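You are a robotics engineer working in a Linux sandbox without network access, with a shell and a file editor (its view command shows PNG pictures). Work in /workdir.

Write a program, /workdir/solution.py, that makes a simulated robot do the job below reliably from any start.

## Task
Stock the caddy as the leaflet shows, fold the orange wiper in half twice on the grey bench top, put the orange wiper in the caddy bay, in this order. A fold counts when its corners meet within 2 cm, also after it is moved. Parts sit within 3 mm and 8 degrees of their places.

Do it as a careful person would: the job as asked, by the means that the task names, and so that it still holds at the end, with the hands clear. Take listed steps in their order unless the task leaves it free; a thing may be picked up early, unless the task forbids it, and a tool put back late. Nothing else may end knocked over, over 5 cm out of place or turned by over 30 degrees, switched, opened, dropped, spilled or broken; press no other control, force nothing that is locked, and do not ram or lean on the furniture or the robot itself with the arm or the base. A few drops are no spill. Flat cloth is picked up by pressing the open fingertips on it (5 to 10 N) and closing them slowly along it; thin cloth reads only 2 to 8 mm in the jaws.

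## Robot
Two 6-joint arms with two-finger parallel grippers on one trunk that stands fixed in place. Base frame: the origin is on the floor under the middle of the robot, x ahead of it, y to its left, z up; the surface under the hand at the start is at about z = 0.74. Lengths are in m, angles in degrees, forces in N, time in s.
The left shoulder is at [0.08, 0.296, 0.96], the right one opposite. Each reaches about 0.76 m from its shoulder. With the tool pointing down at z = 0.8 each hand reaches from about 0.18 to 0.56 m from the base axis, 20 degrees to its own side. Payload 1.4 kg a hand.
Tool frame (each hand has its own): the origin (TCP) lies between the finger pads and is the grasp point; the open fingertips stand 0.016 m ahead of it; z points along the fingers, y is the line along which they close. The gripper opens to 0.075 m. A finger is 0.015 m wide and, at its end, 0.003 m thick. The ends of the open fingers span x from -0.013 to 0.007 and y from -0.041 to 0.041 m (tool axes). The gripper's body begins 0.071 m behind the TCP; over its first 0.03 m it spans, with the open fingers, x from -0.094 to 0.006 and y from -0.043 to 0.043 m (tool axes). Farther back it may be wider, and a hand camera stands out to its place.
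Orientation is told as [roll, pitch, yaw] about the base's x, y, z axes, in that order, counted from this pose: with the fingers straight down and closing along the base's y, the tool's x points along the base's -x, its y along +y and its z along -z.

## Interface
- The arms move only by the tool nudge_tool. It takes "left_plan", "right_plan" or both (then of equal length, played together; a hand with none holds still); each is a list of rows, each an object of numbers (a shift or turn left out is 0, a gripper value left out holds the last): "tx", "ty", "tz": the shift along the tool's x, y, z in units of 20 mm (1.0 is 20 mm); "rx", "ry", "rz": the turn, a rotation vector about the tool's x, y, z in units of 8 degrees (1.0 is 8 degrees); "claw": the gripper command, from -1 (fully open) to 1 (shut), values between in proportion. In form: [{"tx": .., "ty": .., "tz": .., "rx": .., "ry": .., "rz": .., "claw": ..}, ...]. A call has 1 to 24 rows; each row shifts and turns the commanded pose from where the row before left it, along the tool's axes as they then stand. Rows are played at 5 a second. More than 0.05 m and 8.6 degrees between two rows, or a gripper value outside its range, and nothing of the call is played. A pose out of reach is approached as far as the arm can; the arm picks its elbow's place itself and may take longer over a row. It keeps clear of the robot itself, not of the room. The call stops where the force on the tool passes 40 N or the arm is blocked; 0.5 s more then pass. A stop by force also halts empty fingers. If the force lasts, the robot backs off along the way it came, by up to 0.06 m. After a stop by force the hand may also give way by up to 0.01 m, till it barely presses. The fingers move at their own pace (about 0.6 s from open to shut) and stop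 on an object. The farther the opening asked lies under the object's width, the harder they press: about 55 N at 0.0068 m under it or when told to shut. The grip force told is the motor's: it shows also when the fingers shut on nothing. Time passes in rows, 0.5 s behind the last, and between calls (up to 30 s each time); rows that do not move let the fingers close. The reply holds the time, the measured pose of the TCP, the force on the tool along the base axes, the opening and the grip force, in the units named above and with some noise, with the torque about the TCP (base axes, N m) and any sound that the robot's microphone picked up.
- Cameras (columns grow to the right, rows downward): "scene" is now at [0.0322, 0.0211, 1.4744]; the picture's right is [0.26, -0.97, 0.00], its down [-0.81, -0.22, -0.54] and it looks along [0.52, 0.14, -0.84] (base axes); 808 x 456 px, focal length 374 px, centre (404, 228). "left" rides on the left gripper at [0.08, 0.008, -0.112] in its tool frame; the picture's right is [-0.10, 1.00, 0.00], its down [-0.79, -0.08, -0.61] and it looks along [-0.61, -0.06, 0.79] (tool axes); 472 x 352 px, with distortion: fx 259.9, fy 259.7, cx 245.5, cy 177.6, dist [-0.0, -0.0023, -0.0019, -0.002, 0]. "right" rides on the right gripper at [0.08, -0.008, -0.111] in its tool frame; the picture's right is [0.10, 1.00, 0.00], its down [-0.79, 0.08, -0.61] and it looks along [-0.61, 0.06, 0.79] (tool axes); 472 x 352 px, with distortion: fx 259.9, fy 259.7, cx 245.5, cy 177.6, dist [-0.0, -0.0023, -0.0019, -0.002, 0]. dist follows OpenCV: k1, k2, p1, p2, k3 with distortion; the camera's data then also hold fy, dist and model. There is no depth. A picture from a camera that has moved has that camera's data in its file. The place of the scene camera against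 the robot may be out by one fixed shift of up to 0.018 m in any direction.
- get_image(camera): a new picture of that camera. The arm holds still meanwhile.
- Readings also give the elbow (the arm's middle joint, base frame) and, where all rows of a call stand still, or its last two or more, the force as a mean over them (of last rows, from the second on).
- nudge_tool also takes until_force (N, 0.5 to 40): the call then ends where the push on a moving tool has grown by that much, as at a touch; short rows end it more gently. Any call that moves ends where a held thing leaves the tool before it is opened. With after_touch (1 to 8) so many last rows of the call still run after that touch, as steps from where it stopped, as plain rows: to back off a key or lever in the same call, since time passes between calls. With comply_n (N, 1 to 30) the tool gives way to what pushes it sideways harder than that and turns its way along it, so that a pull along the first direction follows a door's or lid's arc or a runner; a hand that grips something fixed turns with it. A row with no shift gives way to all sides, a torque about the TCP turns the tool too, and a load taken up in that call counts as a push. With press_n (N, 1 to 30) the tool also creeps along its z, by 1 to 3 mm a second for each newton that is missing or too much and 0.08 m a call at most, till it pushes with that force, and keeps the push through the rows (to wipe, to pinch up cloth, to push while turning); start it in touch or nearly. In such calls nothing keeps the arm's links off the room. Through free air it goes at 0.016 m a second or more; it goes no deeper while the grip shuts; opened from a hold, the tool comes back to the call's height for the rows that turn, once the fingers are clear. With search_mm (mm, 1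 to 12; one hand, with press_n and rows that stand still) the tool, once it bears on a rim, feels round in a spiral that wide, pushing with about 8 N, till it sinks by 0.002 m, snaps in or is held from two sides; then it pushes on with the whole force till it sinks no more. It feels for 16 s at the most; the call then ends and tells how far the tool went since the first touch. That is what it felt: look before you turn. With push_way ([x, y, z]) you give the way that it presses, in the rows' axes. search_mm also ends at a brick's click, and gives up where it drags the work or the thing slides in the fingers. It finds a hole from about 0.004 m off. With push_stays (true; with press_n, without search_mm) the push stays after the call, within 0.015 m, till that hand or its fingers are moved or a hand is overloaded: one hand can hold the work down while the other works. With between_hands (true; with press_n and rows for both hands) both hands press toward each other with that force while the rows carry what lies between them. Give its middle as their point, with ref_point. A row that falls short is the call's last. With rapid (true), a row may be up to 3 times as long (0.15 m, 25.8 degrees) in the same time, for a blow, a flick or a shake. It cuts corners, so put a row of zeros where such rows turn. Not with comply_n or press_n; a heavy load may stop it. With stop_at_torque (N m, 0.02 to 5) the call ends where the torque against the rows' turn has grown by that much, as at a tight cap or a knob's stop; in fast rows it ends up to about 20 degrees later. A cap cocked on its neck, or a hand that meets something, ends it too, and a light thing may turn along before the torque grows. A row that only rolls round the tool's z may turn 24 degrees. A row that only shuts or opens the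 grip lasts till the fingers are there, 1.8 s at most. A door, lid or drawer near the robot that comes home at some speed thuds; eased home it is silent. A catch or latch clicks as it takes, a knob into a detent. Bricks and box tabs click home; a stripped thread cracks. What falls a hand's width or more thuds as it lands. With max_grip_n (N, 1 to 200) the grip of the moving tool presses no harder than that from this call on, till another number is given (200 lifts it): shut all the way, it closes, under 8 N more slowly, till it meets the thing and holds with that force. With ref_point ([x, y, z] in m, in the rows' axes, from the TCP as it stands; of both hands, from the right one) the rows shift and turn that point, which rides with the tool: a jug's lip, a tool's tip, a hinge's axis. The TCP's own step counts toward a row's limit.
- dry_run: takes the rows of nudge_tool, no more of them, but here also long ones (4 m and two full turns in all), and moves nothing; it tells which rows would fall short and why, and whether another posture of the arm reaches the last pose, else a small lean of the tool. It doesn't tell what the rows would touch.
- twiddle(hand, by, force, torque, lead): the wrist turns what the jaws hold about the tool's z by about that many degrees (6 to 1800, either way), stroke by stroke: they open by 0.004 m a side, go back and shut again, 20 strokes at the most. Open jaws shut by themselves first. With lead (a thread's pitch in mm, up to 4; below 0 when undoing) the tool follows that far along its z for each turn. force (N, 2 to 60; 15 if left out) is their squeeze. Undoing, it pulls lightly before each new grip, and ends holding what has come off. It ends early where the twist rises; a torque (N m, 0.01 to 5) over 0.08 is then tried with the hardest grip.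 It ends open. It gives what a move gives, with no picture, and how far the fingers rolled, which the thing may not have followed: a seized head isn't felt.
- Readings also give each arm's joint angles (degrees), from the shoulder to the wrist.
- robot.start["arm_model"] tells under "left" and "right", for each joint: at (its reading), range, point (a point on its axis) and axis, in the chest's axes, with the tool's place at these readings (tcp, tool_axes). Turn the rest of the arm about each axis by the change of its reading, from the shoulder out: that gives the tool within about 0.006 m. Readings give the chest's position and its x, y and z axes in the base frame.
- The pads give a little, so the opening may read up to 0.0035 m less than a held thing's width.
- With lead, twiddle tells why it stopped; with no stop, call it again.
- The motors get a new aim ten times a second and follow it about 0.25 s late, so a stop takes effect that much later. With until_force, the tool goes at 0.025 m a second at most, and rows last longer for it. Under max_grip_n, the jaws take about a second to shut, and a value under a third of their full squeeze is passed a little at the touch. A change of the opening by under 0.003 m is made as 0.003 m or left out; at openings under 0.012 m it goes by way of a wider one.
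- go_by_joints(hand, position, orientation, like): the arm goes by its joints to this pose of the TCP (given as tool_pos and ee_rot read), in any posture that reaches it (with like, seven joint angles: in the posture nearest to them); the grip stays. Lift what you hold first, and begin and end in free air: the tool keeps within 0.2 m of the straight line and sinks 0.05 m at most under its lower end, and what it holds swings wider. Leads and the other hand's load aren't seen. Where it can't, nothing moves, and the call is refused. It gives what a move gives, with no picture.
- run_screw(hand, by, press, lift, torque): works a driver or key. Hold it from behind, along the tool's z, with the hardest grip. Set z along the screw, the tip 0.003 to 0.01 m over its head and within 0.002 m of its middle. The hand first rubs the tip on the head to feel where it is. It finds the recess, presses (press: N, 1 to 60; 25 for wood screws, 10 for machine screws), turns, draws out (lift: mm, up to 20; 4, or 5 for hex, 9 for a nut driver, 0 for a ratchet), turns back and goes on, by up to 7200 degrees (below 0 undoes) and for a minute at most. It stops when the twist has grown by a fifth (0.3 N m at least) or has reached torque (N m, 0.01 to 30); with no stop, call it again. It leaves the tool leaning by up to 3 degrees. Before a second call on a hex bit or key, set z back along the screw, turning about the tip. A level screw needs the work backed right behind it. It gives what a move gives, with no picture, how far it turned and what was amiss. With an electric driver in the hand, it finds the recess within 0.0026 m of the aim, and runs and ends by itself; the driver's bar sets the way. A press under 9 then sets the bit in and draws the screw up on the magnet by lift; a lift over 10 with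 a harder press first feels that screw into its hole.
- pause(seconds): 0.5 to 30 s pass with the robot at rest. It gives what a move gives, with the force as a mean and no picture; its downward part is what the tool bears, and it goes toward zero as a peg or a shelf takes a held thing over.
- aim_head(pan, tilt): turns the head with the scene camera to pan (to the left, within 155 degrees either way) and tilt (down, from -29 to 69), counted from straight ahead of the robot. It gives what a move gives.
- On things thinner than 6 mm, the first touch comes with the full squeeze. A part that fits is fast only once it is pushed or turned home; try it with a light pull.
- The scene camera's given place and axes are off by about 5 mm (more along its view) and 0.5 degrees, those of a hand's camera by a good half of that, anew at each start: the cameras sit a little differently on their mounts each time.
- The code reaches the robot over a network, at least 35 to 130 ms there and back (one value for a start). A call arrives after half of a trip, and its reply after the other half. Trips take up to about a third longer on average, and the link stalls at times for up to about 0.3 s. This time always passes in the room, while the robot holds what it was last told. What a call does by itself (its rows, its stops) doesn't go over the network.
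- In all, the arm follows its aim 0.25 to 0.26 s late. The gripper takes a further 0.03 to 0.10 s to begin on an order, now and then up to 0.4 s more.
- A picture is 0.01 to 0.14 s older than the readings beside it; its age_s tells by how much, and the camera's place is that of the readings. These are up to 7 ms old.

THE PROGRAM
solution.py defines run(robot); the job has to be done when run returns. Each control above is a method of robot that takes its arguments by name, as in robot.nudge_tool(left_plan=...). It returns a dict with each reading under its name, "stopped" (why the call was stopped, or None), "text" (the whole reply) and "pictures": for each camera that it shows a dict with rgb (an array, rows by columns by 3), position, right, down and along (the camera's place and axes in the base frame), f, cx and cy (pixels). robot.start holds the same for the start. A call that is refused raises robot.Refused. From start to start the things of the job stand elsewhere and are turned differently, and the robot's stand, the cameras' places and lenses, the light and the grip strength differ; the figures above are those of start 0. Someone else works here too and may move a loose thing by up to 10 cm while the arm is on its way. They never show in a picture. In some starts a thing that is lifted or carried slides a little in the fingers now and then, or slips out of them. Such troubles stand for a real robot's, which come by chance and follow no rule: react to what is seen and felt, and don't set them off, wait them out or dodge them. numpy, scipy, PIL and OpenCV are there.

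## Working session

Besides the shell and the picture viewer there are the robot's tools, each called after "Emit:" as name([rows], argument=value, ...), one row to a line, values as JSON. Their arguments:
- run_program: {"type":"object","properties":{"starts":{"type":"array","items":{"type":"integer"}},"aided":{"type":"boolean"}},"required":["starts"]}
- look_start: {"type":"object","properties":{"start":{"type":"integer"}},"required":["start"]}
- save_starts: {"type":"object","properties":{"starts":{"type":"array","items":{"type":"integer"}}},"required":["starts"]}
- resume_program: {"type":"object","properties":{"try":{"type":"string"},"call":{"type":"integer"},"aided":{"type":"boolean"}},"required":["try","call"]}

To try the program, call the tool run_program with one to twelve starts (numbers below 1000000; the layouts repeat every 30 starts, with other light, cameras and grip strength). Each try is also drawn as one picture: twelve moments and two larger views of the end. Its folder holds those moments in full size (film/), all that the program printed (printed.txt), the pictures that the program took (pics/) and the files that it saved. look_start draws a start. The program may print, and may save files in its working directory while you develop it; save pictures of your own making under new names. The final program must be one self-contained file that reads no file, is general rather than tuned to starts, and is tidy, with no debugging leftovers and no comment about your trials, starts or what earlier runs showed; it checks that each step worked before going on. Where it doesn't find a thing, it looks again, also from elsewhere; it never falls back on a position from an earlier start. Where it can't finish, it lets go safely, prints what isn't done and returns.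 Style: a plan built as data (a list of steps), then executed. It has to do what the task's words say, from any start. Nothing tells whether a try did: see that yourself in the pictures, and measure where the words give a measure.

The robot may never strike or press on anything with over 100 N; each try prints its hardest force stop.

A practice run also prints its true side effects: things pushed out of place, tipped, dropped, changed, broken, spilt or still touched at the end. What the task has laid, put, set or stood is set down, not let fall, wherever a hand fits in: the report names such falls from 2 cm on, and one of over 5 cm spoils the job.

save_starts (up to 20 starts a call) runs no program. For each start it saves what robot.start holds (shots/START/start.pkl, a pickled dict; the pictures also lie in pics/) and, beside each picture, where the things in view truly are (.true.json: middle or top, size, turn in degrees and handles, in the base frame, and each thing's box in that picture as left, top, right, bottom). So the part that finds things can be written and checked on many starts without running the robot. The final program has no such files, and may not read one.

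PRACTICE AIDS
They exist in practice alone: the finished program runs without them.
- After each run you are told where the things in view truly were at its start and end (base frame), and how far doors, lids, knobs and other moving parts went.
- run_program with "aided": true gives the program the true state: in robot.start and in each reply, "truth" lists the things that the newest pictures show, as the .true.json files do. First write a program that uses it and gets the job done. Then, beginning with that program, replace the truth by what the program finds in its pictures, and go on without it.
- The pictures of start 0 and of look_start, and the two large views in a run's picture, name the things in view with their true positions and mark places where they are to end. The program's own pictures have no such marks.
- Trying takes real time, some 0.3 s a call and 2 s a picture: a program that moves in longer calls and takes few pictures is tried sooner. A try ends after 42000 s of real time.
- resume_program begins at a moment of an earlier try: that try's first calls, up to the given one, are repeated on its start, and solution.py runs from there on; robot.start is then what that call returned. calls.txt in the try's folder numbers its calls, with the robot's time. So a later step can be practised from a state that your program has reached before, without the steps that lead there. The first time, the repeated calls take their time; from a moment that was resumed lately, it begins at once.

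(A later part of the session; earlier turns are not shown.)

Emit:
run_program(starts=[3,22,25,26,0,1,2,4,5,6,7,8], aided=true)

```text
start 3: the program ran to its end; ended at 1490 s after 907 calls; force stops 0; side effects: none; picture: runs/197_start3/film.png
truly, at the start (base frame, m): oil bottle middle [0.387, 0.395, 0.784], turned -43.0 degrees; spirit bottle middle [0.698, 0.391, 0.778], turned 142.0 degrees; grease pot middle [0.318, 0.297, 0.764], turned -92.0 degrees; polish bottle middle [0.565, 0.319, 0.774], turned 123.0 degrees; swab tube middle [0.467, 0.314, 0.78], turned 97.0 degrees; brass brush middle [0.62, 0.351, 0.781], turned -60.0 degrees; go gauge middle [0.36, 0.285, 0.773], turned -116.0 degrees; loupe middle [0.678, 0.327, 0.761], turned 93.0 degrees; no-go gauge middle [0.41, 0.291, 0.773], turned -69.0 degrees; bristle brush middle [0.571, 0.239, 0.781], turned -63.0 degrees; orange wiper middle [0.599, -0.229, 0.763], its own corners [[0.594, -0.241, 0.742], [0.592, -0.314, 0.741], [0.639, -0.219, 0.741], [0.57, -0.114, 0.741]], 22% lying open; grey bench top top [0.648, -0.11, 0.74], turned -90.0 degrees; caddy bay top [0.448, 0.105, 0.744], turned -90.0 degrees; care caddy middle [0.498, 0.105, 0.752], turned -90.0 degrees
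truly, at the end (base frame, m): oil bottle middle [0.621, 0.179, 0.788], turned -73.0 degrees; spirit bottle middle [0.62, 0.141, 0.781], turned 172.0 degrees; grease pot middle [0.619, 0.104, 0.768], turned -123.0 degrees; polish bottle middle [0.62, 0.068, 0.778], turned 68.0 degrees; swab tube middle [0.62, 0.031, 0.784], turned 98.0 degrees; brass brush middle [0.571, 0.18, 0.785], turned -78.0 degrees; go gauge middle [0.571, 0.141, 0.776], turned -62.0 degrees; loupe middle [0.571, 0.106, 0.765], turned 75.0 degrees; no-go gauge middle [0.57, 0.069, 0.777], turned -92.0 degrees; bristle brush middle [0.571, 0.032, 0.785], turned -69.0 degrees; orange wiper middle [0.512, -0.214, 0.743], its own corners [[0.67, -0.326, 0.751], [0.402, -0.359, 0.741], [0.355, -0.087, 0.748], [0.62, -0.053, 0.747]], 91% lying open; grey bench top top [0.648, -0.11, 0.74], turned -90.0 degrees; caddy bay top [0.448, 0.105, 0.744], turned -90.0 degrees
Trouble: the wiper's corners do not meet
Trouble: the wiper's corners do not meet
Trouble: the wiper's corners do not meet
Trouble: the wiper's corners do not meet

start 22: the program ran to its end; ended at 1463 s after 884 calls; force stops 0; side effects: none; picture: runs/197_start22/film.png
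truly, at the start (base frame, m): oil bottle middle [0.51, 0.236, 0.784], turned -8.0 degrees; spirit bottle middle [0.483, 0.383, 0.778], turned -88.0 degrees; grease pot middle [0.6, 0.145, 0.764], turned -93.0 degrees; polish bottle middle [0.619, 0.246, 0.774], turned 14.0 degrees; swab tube middle [0.284, 0.372, 0.78], turned 147.0 degrees; brass brush middle [0.437, 0.232, 0.781], turned -111.0 degrees; go gauge middle [0.317, 0.189, 0.773], turned -103.0 degrees; loupe middle [0.303, 0.226, 0.761], turned 92.0 degrees; no-go gauge middle [0.312, 0.273, 0.773], turned -71.0 degrees; bristle brush middle [0.441, 0.19, 0.781], turned -72.0 degrees; orange wiper middle [0.458, -0.279, 0.765], its own corners [[0.468, -0.284, 0.741], [0.403, -0.355, 0.741], [0.501, -0.26, 0.76], [0.473, -0.17, 0.741]], 19% lying open; grey bench top top [0.548, -0.16, 0.74], turned -90.0 degrees; caddy bay top [0.348, 0.055, 0.744], turned -90.0 degrees; care caddy middle [0.398, 0.055, 0.752], turned -90.0 degrees
truly, at the end (base frame, m): oil bottle middle [0.52, 0.13, 0.788], turned -20.0 degrees; spirit bottle middle [0.521, 0.093, 0.781], turned 115.0 degrees; grease pot middle [0.52, 0.055, 0.768], turned -165.0 degrees; polish bottle middle [0.52, 0.019, 0.778], turned -57.0 degrees; swab tube middle [0.519, -0.018, 0.784], turned 5.0 degrees; brass brush middle [0.47, 0.13, 0.785], turned -76.0 degrees; go gauge middle [0.471, 0.093, 0.776], turned -162.0 degrees; loupe middle [0.472, 0.055, 0.765], turned -17.0 degrees; no-go gauge middle [0.47, 0.019, 0.777], turned -102.0 degrees; bristle brush middle [0.471, -0.018, 0.785], turned -66.0 degrees; orange wiper middle [0.347, 0.058, 0.754], its own corners [[0.29, 0.121, 0.754], [0.288, 0.136, 0.747], [0.3, 0.133,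 0.745], [0.33, 0.117, 0.766]], 24% lying open; grey bench top top [0.548, -0.16, 0.74], turned -90.0 degrees; caddy bay top [0.348, 0.055, 0.744], turned -90.0 degrees
Trouble: the wiper's corners do not meet
Trouble: the hands cannot take the wiper where it lies
Trouble: the hands cannot take the wiper where it lies

start 25: the program ran to its end; ended at 1205 s after 706 calls; force stops 0; side effects: none; picture: runs/197_start25/film.png
truly, at the start (base frame, m): oil bottle middle [0.507, 0.265, 0.784], turned -85.0 degrees; spirit bottle middle [0.41, 0.229, 0.778], turned -69.0 degrees; grease pot middle [0.462, 0.385, 0.764], turned 4.0 degrees; polish bottle middle [0.58, 0.252, 0.774], turned -128.0 degrees; swab tube middle [0.555, 0.142, 0.78], turned 46.0 degrees; brass brush middle [0.453, 0.217, 0.781], turned -90.0 degrees; go gauge middle [0.301, 0.254, 0.773], turned -85.0 degrees; loupe middle [0.197, 0.29, 0.761], turned 62.0 degrees; no-go gauge middle [0.254, 0.328, 0.773], turned -67.0 degrees; bristle brush middle [0.225, 0.215, 0.781], turned -93.0 degrees; orange wiper middle [0.373, -0.197, 0.763], its own corners [[0.375, -0.222, 0.741], [0.304, -0.263, 0.741], [0.411, -0.177, 0.748], [0.425, -0.092, 0.741]], 23% lying open; grey bench top top [0.498, -0.16, 0.74], turned -90.0 degrees; caddy bay top [0.298, 0.055, 0.744], turned -90.0 degrees; care caddy middle [0.348, 0.055, 0.752], turned -90.0 degrees; leaflet middle [0.707, -0.02, 0.873], turned -88.0 degrees
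truly, at the end (base frame, m): oil bottle middle [0.469, 0.128, 0.788], turned -103.0 degrees; spirit bottle middle [0.471, 0.093, 0.781], turned -136.0 degrees; grease pot middle [0.47, 0.056, 0.768], turned -101.0 degrees; polish bottle middle [0.47, 0.019, 0.778], turned 166.0 degrees; swab tube middle [0.47, -0.018, 0.784], turned -2.0 degrees; brass brush middle [0.421, 0.13, 0.785], turned -89.0 degrees; go gauge middle [0.421, 0.093, 0.776], turned -145.0 degrees; loupe middle [0.421, 0.056, 0.765], turned -47.0 degrees; no-go gauge middle [0.422, 0.019, 0.776], turned 137.0 degrees; bristle brush middle [0.421, -0.02, 0.785], turned -176.0 degrees; orange wiper middle [0.359, -0.244, 0.745], its own corners [[0.299, -0.092, 0.741], [0.3, -0.379, 0.747], [0.296, -0.341, 0.749], [0.281, -0.111, 0.75]], 49% lying open; grey bench top top [0.498, -0.16, 0.74], turned -90.0 degrees; caddy bay top [0.298, 0.055, 0.744], turned -90.0 degrees
Trouble: the grease pot is not where it should be
Trouble: the hands cannot take the wiper where it lies
Trouble: the hands cannot take the wiper where it lies
Trouble: the hands cannot take the wiper where it lies

start 26: the program ran to its end; ended at 1478 s after 955 calls; force stops 0; side effects: none; picture: runs/197_start26/film.png
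truly, at the start (base frame, m): oil bottle middle [0.48, 0.257, 0.784], turned 119.0 degrees; spirit bottle middle [0.368, 0.434, 0.778], turned 107.0 degrees; grease pot middle [0.608, 0.391, 0.764], turned 1.0 degrees; polish bottle middle [0.231, 0.301, 0.774], turned 7.0 degrees; swab tube middle [0.418, 0.316, 0.78], turned -35.0 degrees; brass brush middle [0.465, 0.327, 0.781], turned -86.0 degrees; go gauge middle [0.245, 0.236, 0.773], turned -112.0 degrees; loupe middle [0.287, 0.336, 0.761], turned -118.0 degrees; no-go gauge middle [0.387, 0.257, 0.773], turned -82.0 degrees; bristle brush middle [0.332, 0.294, 0.781], turned -99.0 degrees; orange wiper middle [0.504, -0.201, 0.762], its own corners [[0.5, -0.184, 0.741], [0.433, -0.261, 0.741], [0.527, -0.2, 0.741], [0.549, -0.098, 0.742]], 23% lying open; grey bench top top [0.548, -0.11, 0.74], turned -90.0 degrees; caddy bay top [0.348, 0.105, 0.744], turned -90.0 degrees; care caddy middle [0.398, 0.105, 0.752], turned -90.0 degrees
truly, at the end (base frame, m): oil bottle middle [0.52, 0.179, 0.788], turned 108.0 degrees; spirit bottle middle [0.52, 0.143, 0.781], turned -81.0 degrees; grease pot middle [0.521, 0.105, 0.768], turned -89.0 degrees; polish bottle middle [0.521, 0.069, 0.778], turned -137.0 degrees; swab tube middle [0.519, 0.032, 0.784], turned -108.0 degrees; brass brush middle [0.471, 0.179, 0.785], turned -99.0 degrees; go gauge middle [0.47, 0.143, 0.776], turned -130.0 degrees; loupe middle [0.471, 0.105, 0.765], turned 129.0 degrees; no-go gauge middle [0.471, 0.068, 0.777], turned -165.0 degrees; bristle brush middle [0.472, 0.031, 0.785], turned -111.0 degrees; orange wiper middle [0.364, 0.115, 0.756], its own corners [[0.353, 0.154, 0.77], [0.35, 0.195, 0.753], [0.307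, 0.163, 0.75], [0.299, 0.179, 0.753]], 24% lying open; grey bench top top [0.548, -0.11, 0.74], turned -90.0 degrees; caddy bay top [0.348, 0.105, 0.744], turned -90.0 degrees
Trouble: the wiper's corners do not meet
Trouble: the wiper's corners do not meet
Trouble: the wiper's corners do not meet
Trouble: the wiper's corners do not meet
Trouble: the wiper's corners do not meet

start 0: the program ran to its end; ended at 1236 s after 798 calls; force stops 0; side effects: none; picture: runs/197_start0/film.png
truly, at the start (base frame, m): spirit bottle middle [0.304, 0.44, 0.778], turned 89.0 degrees; grease pot middle [0.709, 0.355, 0.764], turned -65.0 degrees; polish bottle middle [0.298, 0.344, 0.774], turned 88.0 degrees; swab tube middle [0.407, 0.429, 0.78], turned 78.0 degrees; brass brush middle [0.587, 0.288, 0.781], turned -69.0 degrees; go gauge middle [0.465, 0.403, 0.773], turned -94.0 degrees; loupe middle [0.537, 0.34, 0.761], turned -34.0 degrees; no-go gauge middle [0.393, 0.343, 0.773], turned -64.0 degrees; bristle brush middle [0.352, 0.333, 0.781], turned -68.0 degrees; orange wiper middle [0.424, -0.151, 0.764], its own corners [[0.425, -0.152, 0.741], [0.429, -0.251, 0.747], [0.478, -0.137, 0.753], [0.371, -0.069, 0.741]], 18% lying open; grey bench top top [0.598, -0.06, 0.74], turned -90.0 degrees; caddy bay top [0.398, 0.155, 0.744], turned -90.0 degrees; care caddy middle [0.448, 0.155, 0.752], turned -90.0 degrees
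truly, at the end (base frame, m): oil bottle middle [0.57, 0.229, 0.788], turned -162.0 degrees; spirit bottle middle [0.57, 0.193, 0.781], turned -37.0 degrees; grease pot middle [0.569, 0.155, 0.768], turned -11.0 degrees; polish bottle middle [0.571, 0.117, 0.778], turned -40.0 degrees; swab tube middle [0.57, 0.082, 0.784], turned 66.0 degrees; brass brush middle [0.522, 0.229, 0.785], turned -74.0 degrees; go gauge middle [0.521, 0.191, 0.776], turned -177.0 degrees; loupe middle [0.52, 0.154, 0.765], turned -46.0 degrees; no-go gauge middle [0.522, 0.117, 0.776], turned -89.0 degrees; bristle brush middle [0.521, 0.081, 0.785], turned -93.0 degrees; orange wiper middle [0.38, 0.149, 0.756], its own corners [[0.313, 0.16, 0.755], [0.324, 0.208, 0.753], [0.342, 0.2, 0.745], [0.337, 0.208, 0.758]], 19% lying open; grey bench top top [0.598, -0.06, 0.74], turned -90.0 degrees; caddy bay top [0.398, 0.155, 0.744], turned -90.0 degrees
Trouble: the wiper's corners do not meet
Trouble: the wiper's corners do not meet
Trouble: the wiper's corners do not meet
Trouble: the wiper's corners do not meet

start 1: the program ran to its end; ended at 1352 s after 765 calls; force stops 0; side effects: none; picture: runs/197_start1/film.png
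truly, at the start (base frame, m): oil bottle middle [0.482, 0.333, 0.784], turned 59.0 degrees; grease pot middle [0.513, 0.272, 0.764], turned -103.0 degrees; polish bottle middle [0.621, 0.205, 0.774], turned 28.0 degrees; swab tube middle [0.294, 0.373, 0.78], turned 173.0 degrees; brass brush middle [0.423, 0.301, 0.781], turned -76.0 degrees; go gauge middle [0.285, 0.298, 0.773], turned -120.0 degrees; loupe middle [0.555, 0.34, 0.761], turned -21.0 degrees; no-go gauge middle [0.323, 0.33, 0.773], turned -71.0 degrees; bristle brush middle [0.371, 0.283, 0.781], turned -89.0 degrees; orange wiper middle [0.482, -0.222, 0.766], its own corners [[0.471, -0.211, 0.741], [0.436, -0.305, 0.741], [0.522, -0.212, 0.741], [0.487, -0.108, 0.741]], 19% lying open; grey bench top top [0.548, -0.11, 0.74], turned -90.0 degrees; caddy bay top [0.348, 0.105, 0.744], turned -90.0 degrees; care caddy middle [0.398, 0.105, 0.752], turned -90.0 degrees
truly, at the end (base frame, m): oil bottle middle [0.519, 0.18, 0.788], turned 40.0 degrees; spirit bottle middle [0.52, 0.143, 0.781], turned 124.0 degrees; grease pot middle [0.519, 0.106, 0.768], turned 179.0 degrees; polish bottle middle [0.52, 0.068, 0.778], turned -32.0 degrees; swab tube middle [0.518, 0.032, 0.784], turned 60.0 degrees; brass brush middle [0.471, 0.18, 0.785], turned -89.0 degrees; go gauge middle [0.47, 0.143, 0.776], turned 173.0 degrees; loupe middle [0.47, 0.106, 0.765], turned -34.0 degrees; no-go gauge middle [0.471, 0.069, 0.777], turned -126.0 degrees; bristle brush middle [0.469, 0.031, 0.785], turned -95.0 degrees; orange wiper middle [0.345, -0.213, 0.746], its own corners [[0.29, -0.346, 0.741], [0.298, -0.067, 0.753], [0.229, -0.122, 0.741], [0.335, -0.358, 0.749]], 48% lying open; grey bench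 top top [0.548, -0.11, 0.74], turned -90.0 degrees; caddy bay top [0.348, 0.106, 0.744], turned -90.0 degrees
Trouble: the wiper's corners do not meet
Trouble: the wiper's corners do not meet
Trouble: the hands cannot take the wiper where it lies

start 2: the program ran to its end; ended at 1488 s after 959 calls; force stops 0; side effects: none; picture: runs/197_start2/film.png
truly, at the start (base frame, m): oil bottle middle [0.673, 0.097, 0.784], turned -25.0 degrees; spirit bottle middle [0.434, 0.396, 0.778], turned 99.0 degrees; grease pot middle [0.646, 0.214, 0.764], turned 51.0 degrees; polish bottle middle [0.497, 0.35, 0.774], turned -48.0 degrees; swab tube middle [0.575, 0.346, 0.78], turned -146.0 degrees; brass brush middle [0.493, 0.302, 0.781], turned -73.0 degrees; go gauge middle [0.363, 0.246, 0.773], turned -62.0 degrees; loupe middle [0.504, 0.241, 0.761], turned 89.0 degrees; no-go gauge middle [0.283, 0.22, 0.773], turned -106.0 degrees; bristle brush middle [0.436, 0.254, 0.781], turned -82.0 degrees; orange wiper middle [0.546, -0.233, 0.764], its own corners [[0.55, -0.258, 0.741], [0.528, -0.312, 0.744], [0.571, -0.208, 0.751], [0.534, -0.111, 0.741]], 25% lying open; grey bench top top [0.598, -0.16, 0.74], turned -90.0 degrees; caddy bay top [0.398, 0.055, 0.744], turned -90.0 degrees; care caddy middle [0.448, 0.055, 0.752], turned -90.0 degrees
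truly, at the end (base frame, m): oil bottle middle [0.571, 0.129, 0.788], turned -25.0 degrees; spirit bottle middle [0.569, 0.093, 0.781], turned -40.0 degrees; grease pot middle [0.57, 0.056, 0.768], turned -27.0 degrees; polish bottle middle [0.571, 0.018, 0.778], turned -108.0 degrees; swab tube middle [0.57, -0.018, 0.784], turned -146.0 degrees; brass brush middle [0.521, 0.129, 0.785], turned -86.0 degrees; go gauge middle [0.522, 0.093, 0.776], turned -134.0 degrees; loupe middle [0.521, 0.055, 0.765], turned 41.0 degrees; no-go gauge middle [0.52, 0.018, 0.777], turned -82.0 degrees; bristle brush middle [0.521, -0.02, 0.785], turned -88.0 degrees; orange wiper middle [0.369, -0.167, 0.748], its own corners [[0.344, -0.106, 0.752], [0.319, -0.093, 0.75], [0.307, -0.103, 0.756], [0.338, -0.12, 0.749]], 23% lying open; grey bench top top [0.598, -0.16, 0.74], turned -90.0 degrees; caddy bay top [0.398, 0.055, 0.744], turned -90.0 degrees
Trouble: the wiper's corners do not meet
Trouble: the wiper's corners do not meet

start 4: the program ran to its end; ended at 1441 s after 905 calls; force stops 0; side effects: none; picture: runs/197_start4/film.png
truly, at the start (base frame, m): oil bottle middle [0.644, 0.328, 0.784], turned 156.0 degrees; spirit bottle middle [0.38, 0.391, 0.778], turned 57.0 degrees; grease pot middle [0.551, 0.257, 0.764], turned 90.0 degrees; polish bottle middle [0.31, 0.408, 0.774], turned 50.0 degrees; swab tube middle [0.603, 0.235, 0.78], turned -153.0 degrees; brass brush middle [0.478, 0.303, 0.781], turned -66.0 degrees; go gauge middle [0.411, 0.321, 0.773], turned -60.0 degrees; loupe middle [0.293, 0.254, 0.761], turned 95.0 degrees; no-go gauge middle [0.303, 0.348, 0.773], turned -78.0 degrees; bristle brush middle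 [0.462, 0.245, 0.781], turned -114.0 degrees; orange wiper middle [0.481, -0.258, 0.769], its own corners [[0.482, -0.264, 0.741], [0.432, -0.335, 0.745], [0.512, -0.3, 0.741], [0.541, -0.16, 0.742]], 18% lying open; grey bench top top [0.598, -0.11, 0.74], turned -90.0 degrees; caddy bay top [0.398, 0.105, 0.744], turned -90.0 degrees; care caddy middle [0.448, 0.105, 0.752], turned -90.0 degrees
truly, at the end (base frame, m): oil bottle middle [0.569, 0.179, 0.788], turned 144.0 degrees; spirit bottle middle [0.571, 0.142, 0.781], turned -39.0 degrees; grease pot middle [0.57, 0.106, 0.768], turned 12.0 degrees; polish bottle middle [0.57, 0.069, 0.778], turned -82.0 degrees; swab tube middle [0.569, 0.031, 0.784], turned 159.0 degrees; brass brush middle [0.522, 0.18, 0.785], turned -78.0 degrees; go gauge middle [0.52, 0.143, 0.776], turned -138.0 degrees; loupe middle [0.522, 0.105, 0.765], turned 119.0 degrees; no-go gauge middle [0.52, 0.069, 0.777], turned -144.0 degrees; bristle brush middle [0.521, 0.032, 0.785], turned -119.0 degrees; orange wiper middle [0.393, 0.096, 0.754], its own corners [[0.322, 0.168, 0.749], [0.344, 0.175, 0.754], [0.356, 0.165, 0.745], [0.333, 0.163, 0.756]], 24% lying open; grey bench top top [0.598, -0.11, 0.74], turned -90.0 degrees; caddy bay top [0.398, 0.105, 0.744], turned -90.0 degrees
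Trouble: the wiper's corners do not meet
Trouble: the wiper's corners do not meet
Trouble: the wiper's corners do not meet
Trouble: the wiper's corners do not meet
Trouble: the wiper's corners do not meet

start 5: the program ran to its end; ended at 1479 s after 912 calls; force stops 0; side effects: none; picture: runs/197_start5/film.png
truly, at the start (base frame, m): oil bottle middle [0.484, 0.358, 0.784], turned 125.0 degrees; spirit bottle middle [0.522, 0.534, 0.778], turned -100.0 degrees; grease pot middle [0.558, 0.401, 0.764], turned -142.0 degrees; polish bottle middle [0.389, 0.493, 0.774], turned 100.0 degrees; swab tube middle [0.729, 0.411, 0.78], turned -170.0 degrees; brass brush middle [0.505, 0.45, 0.781], turned -93.0 degrees; go gauge middle [0.408, 0.442, 0.773], turned -98.0 degrees; loupe middle [0.614, 0.388, 0.761], turned 88.0 degrees; no-go gauge middle [0.298, 0.451, 0.773], turned -85.0 degrees; bristle brush middle [0.367, 0.337, 0.781], turned -95.0 degrees; orange wiper middle [0.541, -0.046, 0.763], its own corners [[0.544, -0.053, 0.743], [0.485, -0.125, 0.741], [0.559, -0.022, 0.741], [0.564, 0.069, 0.741]], 24% lying open; caddy bay top [0.398, 0.205, 0.744], turned -90.0 degrees; care caddy middle [0.448, 0.205, 0.752], turned -90.0 degrees
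truly, at the end (base frame, m): oil bottle middle [0.571, 0.28, 0.788], turned 119.0 degrees; spirit bottle middle [0.569, 0.241, 0.781], turned -100.0 degrees; grease pot middle [0.57, 0.205, 0.768], turned -92.0 degrees; polish bottle middle [0.569, 0.168, 0.778], turned -8.0 degrees; swab tube middle [0.571, 0.131, 0.784], turned -170.0 degrees; brass brush middle [0.522, 0.278, 0.785], turned -118.0 degrees; go gauge middle [0.52, 0.242, 0.776], turned 160.0 degrees; loupe middle [0.521, 0.205, 0.765], turned 70.0 degrees; no-go gauge middle [0.521, 0.168, 0.777], turned 142.0 degrees; bristle brush middle [0.52, 0.132, 0.785], turned -107.0 degrees; orange wiper middle [0.395, 0.198, 0.754], its own corners [[0.398, 0.214, 0.788], [0.345, 0.282, 0.745], [0.342, 0.27, 0.756], [0.359, 0.214, 0.756]], 24% lying open; grey bench top top [0.598, -0.01, 0.74], turned -90.0 degrees; caddy bay top [0.398, 0.205, 0.744], turned -90.0 degrees
Trouble: the wiper's corners do not meet
Trouble: the wiper's corners do not meet
Trouble: the fingers did not catch the wiper
Trouble: the wiper's corners do not meet
Trouble: the wiper's corners do not meet

start 6: the program ran to its end; ended at 1473 s after 922 calls; force stops 0; side effects: none; picture: runs/197_start6/film.png
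truly, at the start (base frame, m): oil bottle middle [0.556, 0.306, 0.784], turned 54.0 degrees; spirit bottle middle [0.795, 0.426, 0.778], turned -130.0 degrees; grease pot middle [0.399, 0.462, 0.764], turned -112.0 degrees; polish bottle middle [0.328, 0.315, 0.774], turned -159.0 degrees; swab tube middle [0.443, 0.383, 0.78], turned 158.0 degrees; brass brush middle [0.502, 0.376, 0.781], turned -59.0 degrees; go gauge middle [0.495, 0.333, 0.773], turned -95.0 degrees; loupe middle [0.649, 0.418, 0.761], turned 76.0 degrees; no-go gauge middle [0.351, 0.364, 0.773], turned -58.0 degrees; bristle brush middle [0.405, 0.322, 0.781], turned -78.0 degrees; orange wiper middle [0.6, -0.101, 0.763], its own corners [[0.59, -0.102, 0.742], [0.541, -0.19, 0.746], [0.63, -0.075, 0.759], [0.63, 0.018, 0.744]], 25% lying open; caddy bay top [0.448, 0.155, 0.744], turned -90.0 degrees; care caddy middle [0.498, 0.155, 0.752], turned -90.0 degrees
truly, at the end (base frame, m): oil bottle middle [0.619, 0.23, 0.788], turned 36.0 degrees; spirit bottle middle [0.621, 0.191, 0.781], turned -125.0 degrees; grease pot middle [0.62, 0.154, 0.768], turned -142.0 degrees; polish bottle middle [0.621, 0.117, 0.778], turned 87.0 degrees; swab tube middle [0.619, 0.082, 0.784], turned 147.0 degrees; brass brush middle [0.571, 0.229, 0.785], turned -70.0 degrees; go gauge middle [0.57, 0.193, 0.776], turned -155.0 degrees; loupe middle [0.571, 0.156, 0.765], turned 48.0 degrees; no-go gauge middle [0.57, 0.118, 0.777], turned -93.0 degrees; bristle brush middle [0.572, 0.081, 0.785], turned -90.0 degrees; orange wiper middle [0.403, -0.166, 0.746], its own corners [[0.343, -0.256, 0.744], [0.366, -0.307, 0.746], [0.331, -0.037, 0.744], [0.331, -0.022, 0.741]], 45% lying open; grey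 bench top top [0.648, -0.06, 0.74], turned -90.0 degrees; caddy bay top [0.448, 0.155, 0.744], turned -90.0 degrees
Trouble: the fingers missed the spirit bottle
Trouble: the wiper's corners do not meet
Trouble: the wiper's corners do not meet
Trouble: the wiper's corners do not meet
Trouble: the wiper's corners do not meet
Trouble: the wiper's corners do not meet

start 7: the program ran to its end; ended at 1249 s after 726 calls; force stops 0; side effects: none; picture: runs/197_start7/film.png
truly, at the start (base frame, m): oil bottle middle [0.527, 0.409, 0.784], turned -39.0 degrees; spirit bottle middle [0.327, 0.471, 0.778], turned 145.0 degrees; grease pot middle [0.615, 0.465, 0.764], turned 28.0 degrees; polish bottle middle [0.488, 0.348, 0.774], turned -71.0 degrees; swab tube middle [0.668, 0.354, 0.78], turned -70.0 degrees; brass brush middle [0.418, 0.415, 0.781], turned -82.0 degrees; go gauge middle [0.352, 0.348, 0.773], turned -96.0 degrees; loupe middle [0.531, 0.511, 0.761], turned 18.0 degrees; no-go gauge middle [0.378, 0.454, 0.773], turned -55.0 degrees; bristle brush middle [0.398, 0.359, 0.781], turned -86.0 degrees; orange wiper middle [0.448, -0.138, 0.76], its own corners [[0.449, -0.149, 0.741], [0.394, -0.229, 0.745], [0.455, -0.099, 0.774], [0.455, -0.026, 0.741]], 23% lying open; grey bench top top [0.598, -0.01, 0.74], turned -90.0 degrees; caddy bay top [0.398, 0.205, 0.744], turned -90.0 degrees; care caddy middle [0.448, 0.205, 0.752], turned -90.0 degrees
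truly, at the end (base frame, m): oil bottle middle [0.571, 0.279, 0.788], turned -57.0 degrees; spirit bottle middle [0.569, 0.241, 0.781], turned 150.0 degrees; grease pot middle [0.569, 0.206, 0.768], turned 76.0 degrees; polish bottle middle [0.571, 0.167, 0.778], turned -149.0 degrees; swab tube middle [0.571, 0.131, 0.784], turned -70.0 degrees; brass brush middle [0.522, 0.279, 0.785], turned -100.0 degrees; go gauge middle [0.52, 0.241, 0.776], turned 167.0 degrees; loupe middle [0.522, 0.205, 0.765], turned -12.0 degrees; no-go gauge middle [0.515, 0.168, 0.776], turned -72.0 degrees; bristle brush middle [0.521, 0.131, 0.785], turned -86.0 degrees; orange wiper middle [0.486, -0.178, 0.748], its own corners [[0.378, -0.319, 0.741], [0.54, -0.28, 0.741], [0.566, -0.017, 0.753], [0.399, -0.076, 0.741]], 68% lying open; grey bench top top [0.598, -0.01, 0.74], turned -90.0 degrees; caddy bay top [0.398, 0.205, 0.744], turned -90.0 degrees
Trouble: a move was cut short (out of reach)
Trouble: a move was cut short (stopped in row 8 (left hand): the held thing left the tool; the commanded pose is now the measured one)
Trouble: the no-go gauge is not where it should be
Trouble: the no-go gauge does not go into its socket
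Trouble: a move was cut short (out of reach)

start 8: the program ran to its end; ended at 1428 s after 863 calls; force stops 0; side effects: none; picture: runs/197_start8/film.png
truly, at the start (base frame, m): oil bottle middle [0.673, 0.276, 0.784], turned -12.0 degrees; spirit bottle middle [0.494, 0.366, 0.778], turned -85.0 degrees; grease pot middle [0.385, 0.427, 0.764], turned 15.0 degrees; polish bottle middle [0.694, 0.178, 0.774], turned -16.0 degrees; swab tube middle [0.685, 0.399, 0.78], turned -97.0 degrees; brass brush middle [0.405, 0.283, 0.781], turned -95.0 degrees; go gauge middle [0.498, 0.264, 0.773], turned -71.0 degrees; loupe middle [0.555, 0.251, 0.761], turned -32.0 degrees; no-go gauge middle [0.474, 0.31, 0.773], turned -116.0 degrees; bristle brush middle [0.446, 0.256, 0.781], turned -73.0 degrees; orange wiper middle [0.565, -0.143, 0.763], its own corners [[0.572, -0.166, 0.741], [0.528, -0.234, 0.746], [0.578, -0.106, 0.741], [0.562, -0.022, 0.742]], 24% lying open; grey bench top top [0.648, -0.11, 0.74], turned -90.0 degrees; caddy bay top [0.448, 0.105, 0.744], turned -90.0 degrees; care caddy middle [0.498, 0.105, 0.752], turned -90.0 degrees
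truly, at the end (base frame, m): oil bottle middle [0.621, 0.179, 0.788], turned -24.0 degrees; spirit bottle middle [0.62, 0.141, 0.781], turned -55.0 degrees; grease pot middle [0.62, 0.104, 0.768], turned 8.0 degrees; polish bottle middle [0.621, 0.067, 0.778], turned 94.0 degrees; swab tube middle [0.621, 0.03, 0.784], turned -109.0 degrees; brass brush middle [0.571, 0.18, 0.785], turned -108.0 degrees; go gauge middle [0.57, 0.141, 0.776], turned 7.0 degrees; loupe middle [0.57, 0.104, 0.765], turned -38.0 degrees; no-go gauge middle [0.571, 0.068, 0.777], turned -146.0 degrees; bristle brush middle [0.572, 0.03, 0.785], turned -79.0 degrees; orange wiper middle [0.373, -0.179, 0.753], its own corners [[0.35, -0.336, 0.749], [0.436, -0.111, 0.741], [0.444, -0.108, 0.757], [0.343, -0.322, 0.744]], 28% lying open; grey bench top top [0.648, -0.11, 0.74], turned -90.0 degrees; caddy bay top [0.448, 0.105, 0.744], turned -90.0 degrees
Trouble: the polish bottle is not where it should be
Trouble: the wiper's corners do not meet
Trouble: the wiper's corners do not meet
Trouble: the wiper's corners do not meet
Trouble: the hands cannot take the wiper where it lies
```

```bash
cd /workdir/dev; ./RR.sh 197 | sed -E 's/find_the_parts.*free_the_hands/PARTS/; s/!s_corners_do_not_meet/!M/g; s/!.s_corners_do_not_meet/!M/g; s/!he_wiper_where_it_lies/!CANT/g'
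```

```text
197_start0: PARTS+c223 unfold- turnover+c299 fold1(30/52)+c318 !M align(30/52)- align(8/7)+c408 fold2(42)+c430 tidy(20)+c450 stow(72)+c472 !M bay(72)- !M bay(82)- !M bay(75)- fetch- unfold+c607 fold1(32/34)+c627 align(13/12)+c651 fold2(46)+c673 tidy(44)+c743 stow(28)+c762 bay(54)+c798 t 1236.1
197_start1: PARTS+c218 unfold- unfold- turnover- turnover- unfold- turnover- drawback+c629 fold1(30/24)+c648 !M align(30/24)- !M align(10/38)- !CANT align(47/89)- t 1352.2
197_start2: PARTS+c214 unfold- drawback+c331 fold1(37/37)+c350 align(12/12)+c411 fold2(61)- unfold- unfold- turnover+c683 fold1(35/29)+c703 !M align(35/29)- align(17/18)+c868 fold2(33)+c888 !M tidy(33)- t 1488.1
197_start22: PARTS+c216 unfold+c358 fold1(26/31)+c377 align(9/17)+c459 fold2(50)+c478 !M tidy(50)- !CANT tidy(57)- !CANT tidy(57)- unfold+c695 fold1(28/38)+c714 align(10/9)+c757 fold2(34)+c778 tidy(26)+c799 stow(32)+c819 bay(50)+c884 t 1462.5
197_start25: PARTS+c263 unfold- unfold- turnover- drawback- drawback- turnover- unfold- drawback+c629 fold1(35/25)+c648 !CANT align(35/25)- !CANT align(28/38)- !CANT align(28/38)- t 1204.5
197_start26: PARTS+c224 unfold+c340 fold1(30/24)+c358 align(7/6)+c402 fold2(27)+c422 tidy(31)+c444 stow(45)+c464 !M bay(45)- !M bay(54)- !M bay(31)- fetch- unfold+c684 fold1(31/15)+c703 align(15/10)+c764 fold2(25)+c785 !M tidy(25)- tidy(53)+c876 stow(40)+c897 !M bay(40)- t 1477.6
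197_start3: PARTS+c238 unfold- unfold+c365 fold1(38/30)+c384 !M align(38/30)- !M align(52/16)- unfold+c550 fold1(30/29)+c569 align(10/8)+c614 fold2(28)+c636 !M tidy(28)- !M tidy(121)- unfold+c907 t 1489.5
197_start4: PARTS+c229 unfold- unfold- turnover- turnover- drawback+c469 fold1(47/26)+c488 !M align(47/26)- !M align(28/24)- !M align(23/25)- reopen- drawback+c682 fold1(22/58)+c702 !M align(22/58)- !M align(25/50)- align(13/22)+c813 fold2(25)+c833 tidy(37)+c867 stow(28)+c886 bay(34)+c905 t 1441.3
197_start5: PARTS+c227 unfold- drawback- unfold+c407 fold1(32/40)+c427 !M align(32/40)- !M align(32/22)- !id_not_catch_the_wiper unfold(79/20)- unfold- turnover+c608 fold1(41/28)+c629 align(27/14)+c674 fold2(21)+c694 !M tidy(21)- tidy(54)+c788 stow(40)+c810 !M bay(40)- bay(96)+c912 t 1478.8
197_start6: PARTS+c291 unfold+c384 fold1(15/30)+c403 align(10/9)+c428 fold2(22)+c448 !M tidy(22)- !M tidy(40)- !M tidy(106)- unfold- drawback+c757 fold1(37/31)+c777 !M align(37/31)- !M align(51/6)- t 1473.0
197_start7: PARTS+c369 unfold- unfold- unfold- turnover- !t_short_(out_of_reach) drawback- unfold- t 1248.6
197_start8: PARTS+c275 unfold- turnover+c427 fold1(27/34)+c446 align(22/44)+c490 fold2(38)+c512 tidy(38)+c516 stow(41)+c535 !M bay(41)- !M bay(46)- !M bay(50)- fetch- !CANT unfold- t 1428.0
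```

```bash
cd /workdir/dev; cat src/60_wiper.py; sed -n '/^def ST/,/^def dbg_plies/p' dbg.py
```

```text
# ---------------------------------------------------------------- seeing the wiper

WIPER_SIDE = 0.292
WIPER_Z = BENCH_Z + 0.002
WIPER_CHART = Chart((0.10, -0.85), (0.90, 0.40), 0.001)


def wiper_cover(view):
    """For each pixel the share that the wiper takes up."""
    red, green, blue = np.moveaxis(view.smooth + 5, -1, 0)
    orange = (red > 2.0 * blue) & (red > 1.45 * green) & (green > 1.27 * blue)
    core = ndimage.binary_opening(orange, np.ones((4, 4)))
    if core.sum() < 250:
        raise Trouble("the wiper is not seen")
    warm = view.rgb[..., 1] - view.rgb[..., 2]
    usual = blurred(warm * core, 4) / np.maximum(blurred(core, 4), 1e-6)
    usual = np.where(ndimage.binary_dilation(core, iterations=12), usual, np.inf)
    return np.where(core, 1, np.clip(warm / np.maximum(usual, 0.5 * np.median(warm[core])), 0, 1)).astype(np.float32)


@dataclass
class Corner:
    """Where two straight stretches of an outline meet: their directions from there, their lengths."""

    point: np.ndarray
    ways: np.ndarray
    lengths: np.ndarray
    blunt: float
    index: int

    @property
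    def angle(self):
        return np.degrees(np.arccos(self.ways[0] @ self.ways[1]))


def line_through(points):
    """The middle and direction of the line that fits points, and their greatest distance from it."""
    offsets = points - points.mean(0)
    way = np.linalg.svd(offsets, full_matrices=False)[2][0]
    return points.mean(0), way * np.sign(way @ offsets[-1]), np.abs(np.cross(offsets, way)[:, 2]).max()


def crossing(a, a_way, b, b_way):
    return a + a_way * np.cross(b - a, b_way)[2] / np.cross(a_way, b_way)[2]


class Outline:
    """The wiper's outline as if it all lay at one height, counter-clockwise from above.

    With near, it is the outline of the piece that shows most around that point.
    """

    def __init__(self, view, near=None, z=WIPER_Z):
        self.view, pixels = view, view.project(WIPER_CHART.points(z))
        self.seen = ~cover(view, grow=3, arms=False)(WIPER_CHART.points(z))
        mask = (view.sample(pixels, blurred(wiper_cover(view), 0.5)) > 0.5) & self.seen
        around = True if near is None else np.linalg.norm(WIPER_CHART.points(near[2]) - near, axis=-1) < 0.07
        self.mask = ndimage.binary_fill_holes(largest_patch(mask, around))
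        if self.mask.sum() < 1000:
            raise Trouble("the wiper is not on the bench")
        border = cv2.findContours(self.mask.astype(np.uint8), cv2.RETR_EXTERNAL, cv2.CHAIN_APPROX_NONE)[0][0]
        places = ndimage.gaussian_filter1d(WIPER_CHART.place(border[:, 0, ::-1]), 1.5, axis=0, mode="wrap")
        run = np.cumsum(np.linalg.norm(places - np.roll(places, 1, 0), axis=1))
        even = np.arange(0, run[-1], 0.001)
        self.points = np.c_[np.stack([np.interp(even, run, each) for each in places.T], 1), np.full(len(even), z)]
        self.sure = WIPER_CHART.read(ndimage.minimum_filter(self.seen, 7), self.points) > 0.5
        self.sure &= ~cover(view)(self.points)
        self.area = self.mask.sum() * WIPER_CHART.cell**2
        self.middle = at_height(WIPER_CHART.place(np.argwhere(self.mask).mean(0)), z)

    def farthest(self, heading):
        return self.points[(self.points @ level(heading)).argmax()]

    def inward_at(self, tip):
        """The heading from a tip of the outline into the cloth."""
        gaps = np.linalg.norm(self.points - tip, axis=1)
        return heading_of(self.points[gaps < gaps.min() + 0.03].mean(0) - tip)

    @cached_property
    def depth(self):
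        return ndimage.distance_transform_edt(self.mask) * WIPER_CHART.cell

    @cached_property
    def corners(self):
        before, after = (unit(np.roll(self.points, shift, 0) - self.points) for shift in (20, -20))
        bend = np.degrees(np.arctan2(np.cross(-before, after)[:, 2], -(before * after).sum(1)))
        corners = []
        for index in np.flatnonzero((bend == ndimage.maximum_filter1d(bend, 41, mode="wrap")) & (bend > 45)):
            sides = [(index + way * np.arange(8, 320)) % len(bend) for way in (1, -1)]
            if not all(self.sure[side[5:22]].all() for side in sides):
                continue
            lengths = [max(n for n in range(20, 313, 4) if n == 20 or line_through(self.points[side[:n]])[2] < 0.004)
                       for side in sides]
            (a, a_way, _), (b, b_way, _) = (line_through(self.points[side[:min(n, 50)]]) for side, n in zip(sides, lengths))
            point = crossing(a, a_way, b, b_way)
            corners.append(Corner(point, np.array([a_way, b_way]), (np.array(lengths) + 8) / 1000,
                                  np.linalg.norm(self.points - point, axis=1).min(), index))
        return corners

    @cached_property
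    def frame(self):
        """The corners of the four straight lines that fit best, counter-clockwise."""
        corners = np.c_[cv2.boxPoints(cv2.minAreaRect(self.points[:, :2].astype(np.float32))), [self.middle[2]] * 4]
        corners = corners[np.argsort(heading_of(corners - self.middle))]
        for reach in (0.04, 0.015, 0.008):
            lines = []
            for start, side in zip(corners, np.roll(corners, -1, 0) - corners):
                share = (self.points - start) @ side / (side @ side)
                near = (np.abs(share - 0.5) < 0.42) & (np.abs(np.cross(self.points - start, unit(side))[:, 2]) < reach)
                lines.append(line_through(self.points[near])[:2] if near.sum() > 20 else (start, unit(side)))
            corners = np.array([crossing(*lines[k - 1], *lines[k]) for k in range(4)])
        return corners

    def misfit(self, length, width):
        """By how much the outline departs from a rectangle of this size."""
        sides = np.roll(self.frame, -1, 0) - self.frame
        lengths = np.linalg.norm(sides, axis=1)
        outside = np.cross(self.points[:, None] - self.frame, unit(sides))[..., 2].max(1)
        skew = abs(unit(sides[0] - sides[2]) @ (sides[1] - sides[3])) / 2
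        dbg('misfit', lengths, round(outside.max(), 4), round(outside.min(), 4), round(skew, 4))  #dbg
        return max(min(np.abs(lengths - np.roll([length, width] * 2, k)).max() for k in (0, 1)),
                   outside.max(), -outside.min() / 2, skew / 2)


PLY_CHART = Chart((-0.03, -0.03), (0.09, 0.07), 0.00075)
# The steps in shade that mark a ply's edge, where it is straight and where it is wavy.
STRAIGHT_STEP, WAVY_STEP = 0.008, 0.018
# Along a ply's edge: the cost of a cell without a mark, the worth of one on the outline, the cost of a bend, the weight of the next cell.
UNMARKED, ON_RIM, BEND, FADING = 0.65, 0.13, 0.08, 0.99


def edge_filter(angle):
    """A filter for sharp steps in shade across a line at an angle to the rows."""
    along, across = np.tensordot(turn_about_z(angle)[:2, :2], np.mgrid[-7:8, -7:8][::-1], 1)
    narrow, wide = (across * np.exp(-((across / width) ** 2 + (along / 2) ** 2) / 2) for width in (0.8, 1.6))
    return narrow / (narrow * across).sum() - wide / (wide * across).sum()


def ply_marks(shade):
    """How surely each cell lies on a step from shade to light that runs roughly along the rows."""
    slope = ndimage.gaussian_filter(shade, (1.1, 3.0), order=(1, 0))
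    straight = (slope - ndimage.median_filter(slope, (9, 1))) / STRAIGHT_STEP
    wavy = np.max([cv2.filter2D(shade.copy(), -1, edge_filter(angle)) for angle in range(-40, 41, 20)], 0) / WAVY_STEP
    return np.maximum(np.clip(straight, 0, 0.88), np.clip(wavy, 0, 1))


def best_runs(gains):
    """For each cell the most that can be gained on a fairly straight way from there to the last column."""
    runs = gains.copy()
    for column in reversed(range(gains.shape[1] - 1)):
        ahead = FADING * runs[:, column + 1]
        runs[:, column] += np.maximum(ahead, ndimage.maximum_filter1d(ahead, 3) - BEND)
    return runs


def ply_corners(view, corner, ways):
    """The top ply's corner near a corner of the folded wiper, and the tip of the outline that lies farthest from it.

    ways are the directions of the two edges from that corner. The top ply's edges run
    along the outline, or within it as sharp steps from shade to light.
    """
    offsets = PLY_CHART.points(0)[..., :2]
    places = corner + offsets @ ways
    pixels, hidden = view.project(places), cover(view, grow=3, arms=False)(places)
    cloth = largest_patch(ndimage.binary_fill_holes(view.sample(pixels, blurred(wiper_cover(view), 0.5)) > 0.5) & ~hidden)
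    if cloth.sum() < 1500:
        raise Trouble("the wiper's corner is not seen")
    depth, shade = ndimage.distance_transform_edt(cloth | hidden), np.log(view.sample(pixels)[..., 0] + 20)
    scores = np.zeros(cloth.shape)
    for turned in (np.asarray, np.transpose):
        within, on_rim = ply_marks(turned(shade)) - UNMARKED, ON_RIM - 0.02 * (turned(depth) - 1)
        scores += turned(best_runs(np.select([turned(hidden), turned(depth) > 3.5, turned(depth) > 0], [0, within, on_rim], -1)))
    top = places[cloth][scores[cloth].argmax()]
    tips = [places[cloth][(offsets[cloth] @ shares).argmin()] for shares in ([1, 0.45], [0.45, 1])]
    return top, max(tips, key=lambda tip: np.linalg.norm(tip - top))


def ST(tag):
    c=W('_')
    if c is None or not hasattr(_D,'ids'): return
    c=c[_D.ids]
    if np.linalg.norm(c[0]-c[3])>0.2: dbg('ST',tag,'L',fmt(c[1]-c[0]),'R',fmt(c[2]-c[3]))
    else: dbg('ST',tag,*[fmt(p) for p in c[1:]-c[0]],'all',round(1e3*pdist(c).max()))
def dbg_plies(hem,seen,corners,misses,worst,room):
```

```bash
cd /workdir/runs; for s in 0 3 4 6; do echo == $s; grep -E "PLIES|RESULT (fold|align|tidy|stow|bay)" 197_start$s/log.txt | sed -E 's/^\[[0-9]+s (c[0-9]+) t[0-9.]+\]//; s/PLIES //; s/ tip \([-0-9,]*\)//g' | cut -c1-150 | head -22; done
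```

```text
== 0
 RESULT fold1 True
 88 l: miss (5,24) toperr (-1,2) lowerr (-0,0) r: miss (-46,27) toperr (-0,2) lowerr (-2,1)
 92 l: miss (-3,42) toperr (-10,-20) lowerr (-2,-0) r: miss (8,-1) toperr (-0,2) lowerr (-2,2)
 RESULT align False
 95 l: miss (-3,41) toperr (-10,-19) lowerr (-1,0) r: miss (8,-1) toperr (0,1) lowerr (-2,2)
 99 l: miss (-9,-0) toperr (-29,-12) lowerr (-4,0) r: miss (6,-34) toperr (2,2) lowerr (-1,1)
 103 l: miss (-2,-20) toperr (-0,2) lowerr (-4,-2) r: miss (1,-13) toperr (0,0) lowerr (-1,2)
 107 l: miss (2,-2) toperr (1,2) lowerr (-3,-2) r: miss (0,-1) toperr (0,1) lowerr (-0,-0)
 RESULT align True
 RESULT fold2 True
 117 l: miss (3,19) toperr (-6,3) lowerr (-5,-3)
 119 l: miss (5,-1) toperr (-1,-3) lowerr (-5,-3)
 RESULT tidy True
 RESULT stow True
 128 l: miss (14,-9) toperr (-1,0) lowerr False
 130 l: miss (44,23) toperr (0,-0) lowerr (-4,-4)
 RESULT bay False
 132 l: miss (44,22) toperr (0,-0) lowerr (-4,-4)
 134 l:TIP miss (59,39) toperr (2,1) lowerr (-1,-6)
 RESULT bay False
 136 l:TIP miss (59,39) toperr (1,0) lowerr (-1,-6)
 138 l: miss (-3,52) toperr (-36,-56) lowerr (0,-6)
== 3
 RESULT fold1 True
 103 l: miss (14,-10) toperr (-37,3) lowerr False r: miss (-30,5) toperr (-1,-1) lowerr (-1,0)
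 107 l: miss (-27,-2) toperr (-1,-1) lowerr (-3,-4) r: miss (1,-2) toperr (2,-2) lowerr (-1,-3)
 111 l: miss (-28,-46) toperr (-2,-1) lowerr (-2,-0) r: miss (3,-4) toperr (5,-4) lowerr (-2,0)
 RESULT align False
 114 l: miss (-35,-26) toperr (5,-23) lowerr (-2,-2) r: miss (1,-5) toperr (5,-3) lowerr (-3,0)
 118 l: miss (-72,42) toperr (46,-1) lowerr (-2,96) r: miss (6,8) toperr (-1,-1) lowerr (-4,1)
 RESULT align False
 RESULT fold1 True
 152 l: miss (-24,4) toperr (0,0) lowerr (4,1) r: miss (-30,11) toperr (1,-1) lowerr (-2,-1)
 156 l: miss (-5,-1) toperr (2,0) lowerr (0,-2) r: miss (10,-10) toperr (-0,0) lowerr (-0,-0)
 160 l: miss (-2,6) toperr (2,-1) lowerr (2,-0) r: miss (2,-1) toperr (-2,-8) lowerr (2,-5)
 RESULT align True
 RESULT fold2 True
 170 l:TIP miss (-7,-14) toperr (5,-1) lowerr (1,-1)
 172 l:TIP miss (4,-23) toperr (72,39) lowerr (-4,-22)
 174 l:TIP miss (0,-25) toperr (11,65) lowerr (-4,-21)
 176 l:TIP miss (-1,-24) toperr (16,54) lowerr (-5,-21)
 178 l:TIP miss (-2,-25) toperr (9,89) lowerr (-6,-20)
 RESULT tidy False
 180 l:TIP miss (-3,-25) toperr (10,89) lowerr (-6,-20)
 182 l: miss (6,37) toperr (2,66) lowerr (1,19)
== 4
 RESULT fold1 True
 132 l: miss (-23,-24) toperr (2,1) lowerr (-9,-6) r: miss (-42,-11) toperr (5,-5) lowerr (1,-1)
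 136 l: miss (26,20) toperr (5,-0) lowerr (17,17) r: miss (3,-9) toperr (-5,-0) lowerr (1,-1)
 140 l: miss (-25,-23) toperr (1,0) lowerr (-13,-8) r: miss (2,5) toperr (-11,-15) lowerr (2,-0)
 RESULT align False
 143 l: miss (-24,-18) toperr (0,-1) lowerr (-13,-6) r: miss (-14,-6) toperr (3,-5) lowerr (1,-1)
 147 l: miss (8,39) toperr (24,27) lowerr (18,17) r: miss (-1,-3) toperr (4,-3) lowerr (1,-2)
 151 l: miss (18,18) toperr (11,7) lowerr (17,16) r: miss (-7,-15) toperr (-5,7) lowerr (3,-1)
 155 l: miss (-35,-7) toperr (19,18) lowerr (-12,-6) r: miss (2,2) toperr (-10,-16) lowerr (3,-3)
 RESULT align False
 158 l: miss (-34,-6) toperr (19,17) lowerr (-12,-6) r: miss (2,3) toperr (-10,-16) lowerr (3,-3)
 162 l: miss (22,30) toperr (20,18) lowerr (19,16) r: miss (-1,-31) toperr (-13,3) lowerr (2,-1)
 166 l: miss (-27,-21) toperr (12,10) lowerr (-12,-7) r: miss (5,-18) toperr (0,1) lowerr (2,-1)
 RESULT align False
 RESULT fold1 True
 189 l: miss (14,-10) toperr (-50,17) lowerr False r: miss (-37,6) toperr (9,1) lowerr (-7,6)
 193 l: miss (-48,-0) toperr (3,-7) lowerr (-0,-2) r: miss (-11,20) toperr (13,-17) lowerr (-16,17)
 RESULT align False
 196 l: miss (-48,-1) toperr (2,-5) lowerr (-0,-1) r: miss (-10,21) toperr (12,-17) lowerr (-17,17)
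 200 l: miss (-3,1) toperr (-1,0) lowerr (0,-0) r: miss (32,-56) toperr (9,-1) lowerr (7,-7)
 RESULT align False
 203 l: miss (-1,3) toperr (-2,-1) lowerr (1,-0) r: miss (20,-43) toperr (23,-15) lowerr (9,-8)
== 6
 RESULT fold1 True
 125 l: miss (-27,-14) toperr (1,-0) lowerr (1,-1) r: miss (6,-11) toperr (-1,1) lowerr (2,1)
 129 l: miss (7,2) toperr (2,-1) lowerr (0,-1) r: miss (4,-6) toperr (1,1) lowerr (2,1)
 RESULT align True
 RESULT fold2 True
 139 l:TIP miss (5,-14) toperr (5,2) lowerr (1,6)
 141 l:TIP miss (5,-13) toperr (4,-0) lowerr (1,6)
 143 l:TIP miss (-7,-34) toperr (-4,7) lowerr (-1,-3)
 RESULT tidy False
 145 l:TIP miss (-6,-34) toperr (12,-1) lowerr (-1,-3)
 147 l: miss (-6,-29) toperr (8,68) lowerr (-1,-4)
 149 l: miss (4,28) toperr (5,65) lowerr (-1,-2)
 151 l:TIP miss (-3,-31) toperr (2,84) lowerr (-1,-2)
 RESULT tidy False
 153 l:TIP miss (-2,-31) toperr (7,36) lowerr (-1,-2)
 155 l: miss (4,16) toperr (11,87) lowerr (-1,-4)
 157 l: miss (-8,-8) toperr (17,116) lowerr (0,-4)
 159 l: miss (-17,6) toperr (28,107) lowerr (0,-4)
 161 l: miss (-4,16) toperr (29,101) lowerr (0,-4)
 RESULT tidy False
 RESULT fold1 True
 208 l: miss (-35,-4) toperr (8,2) lowerr (0,-2) r: miss (-41,3) toperr (7,1) lowerr (-0,4)
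```

```bash
cd /workdir/dev; python3 full.py 4 0.85 197_start3:103,105,107,109,111 197_start4:132,134,136,138,140 197_start0:88,92,96,98,100,104; cd ../runs;  sed -E 's/^\[[0-9]+s (c[0-9]+) t[0-9.]+\]/\1/' 197_start3/log.txt | awk '{c=substr($1,2)+0; if(c>=384&&c<=430)print}' | grep -E "ST |closed|touch|chosen" | cut -c1-200
```

```text
c384 ST fold1 L (38,-3,-1) R (30,0,3)
c387 ST look L (38,-3,-1) R (30,0,3)
c392 touch {'left': (array([-2.5,  0.9, -0.8]), array([0.6, 0.9, 6.8])), 'right': (array([-2.6, -0.7, -1.6]), array([ 0.3, -0.1,  8.5]))}
c397 wiper closed [[0.335, -0.081, 0.754], [0.374, -0.082, 0.755], [0.369, -0.316, 0.759], [0.339, -0.342, 0.741]] 0.49 0.784 sides [0.261 0.039 0.234 0.044]
c397 closed [0.0024, 0.0024]
c402 touch {'left': (array([-1. ,  1.7, -0.5]), array([-0.1,  0. ,  8. ])), 'right': (array([-2.4,  0.5, -1.5]), array([-0.2, -0.6,  6.3]))}
c407 ST look L (26,-5,1) R (-3,5,5)
c412 touch {'left': (array([-1.2,  0.5, -0.7]), array([0. , 0.5, 6.4])), 'right': (array([-3.1, -1. , -1.7]), array([ 0.6, -1.2,  9.5]))}
c417 wiper closed [[0.345, -0.099, 0.759], [0.371, -0.103, 0.755], [0.337, -0.302, 0.754], [0.339, -0.338, 0.741]] 0.42 0.793 sides [0.24  0.027 0.202 0.038]
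c417 closed [0.0032, 0.002]
c422 touch {'left': (array([-2.3,  2.9, -0.6]), array([ 0.8, -0.6,  9.4])), 'right': (array([-1.1,  0.6, -1.9]), array([-0.9, -0.1,  7. ]))}
c427 ST look L (29,43,0) R (-8,12,7)
c430 ST align L (29,43,0) R (-8,12,7)
```

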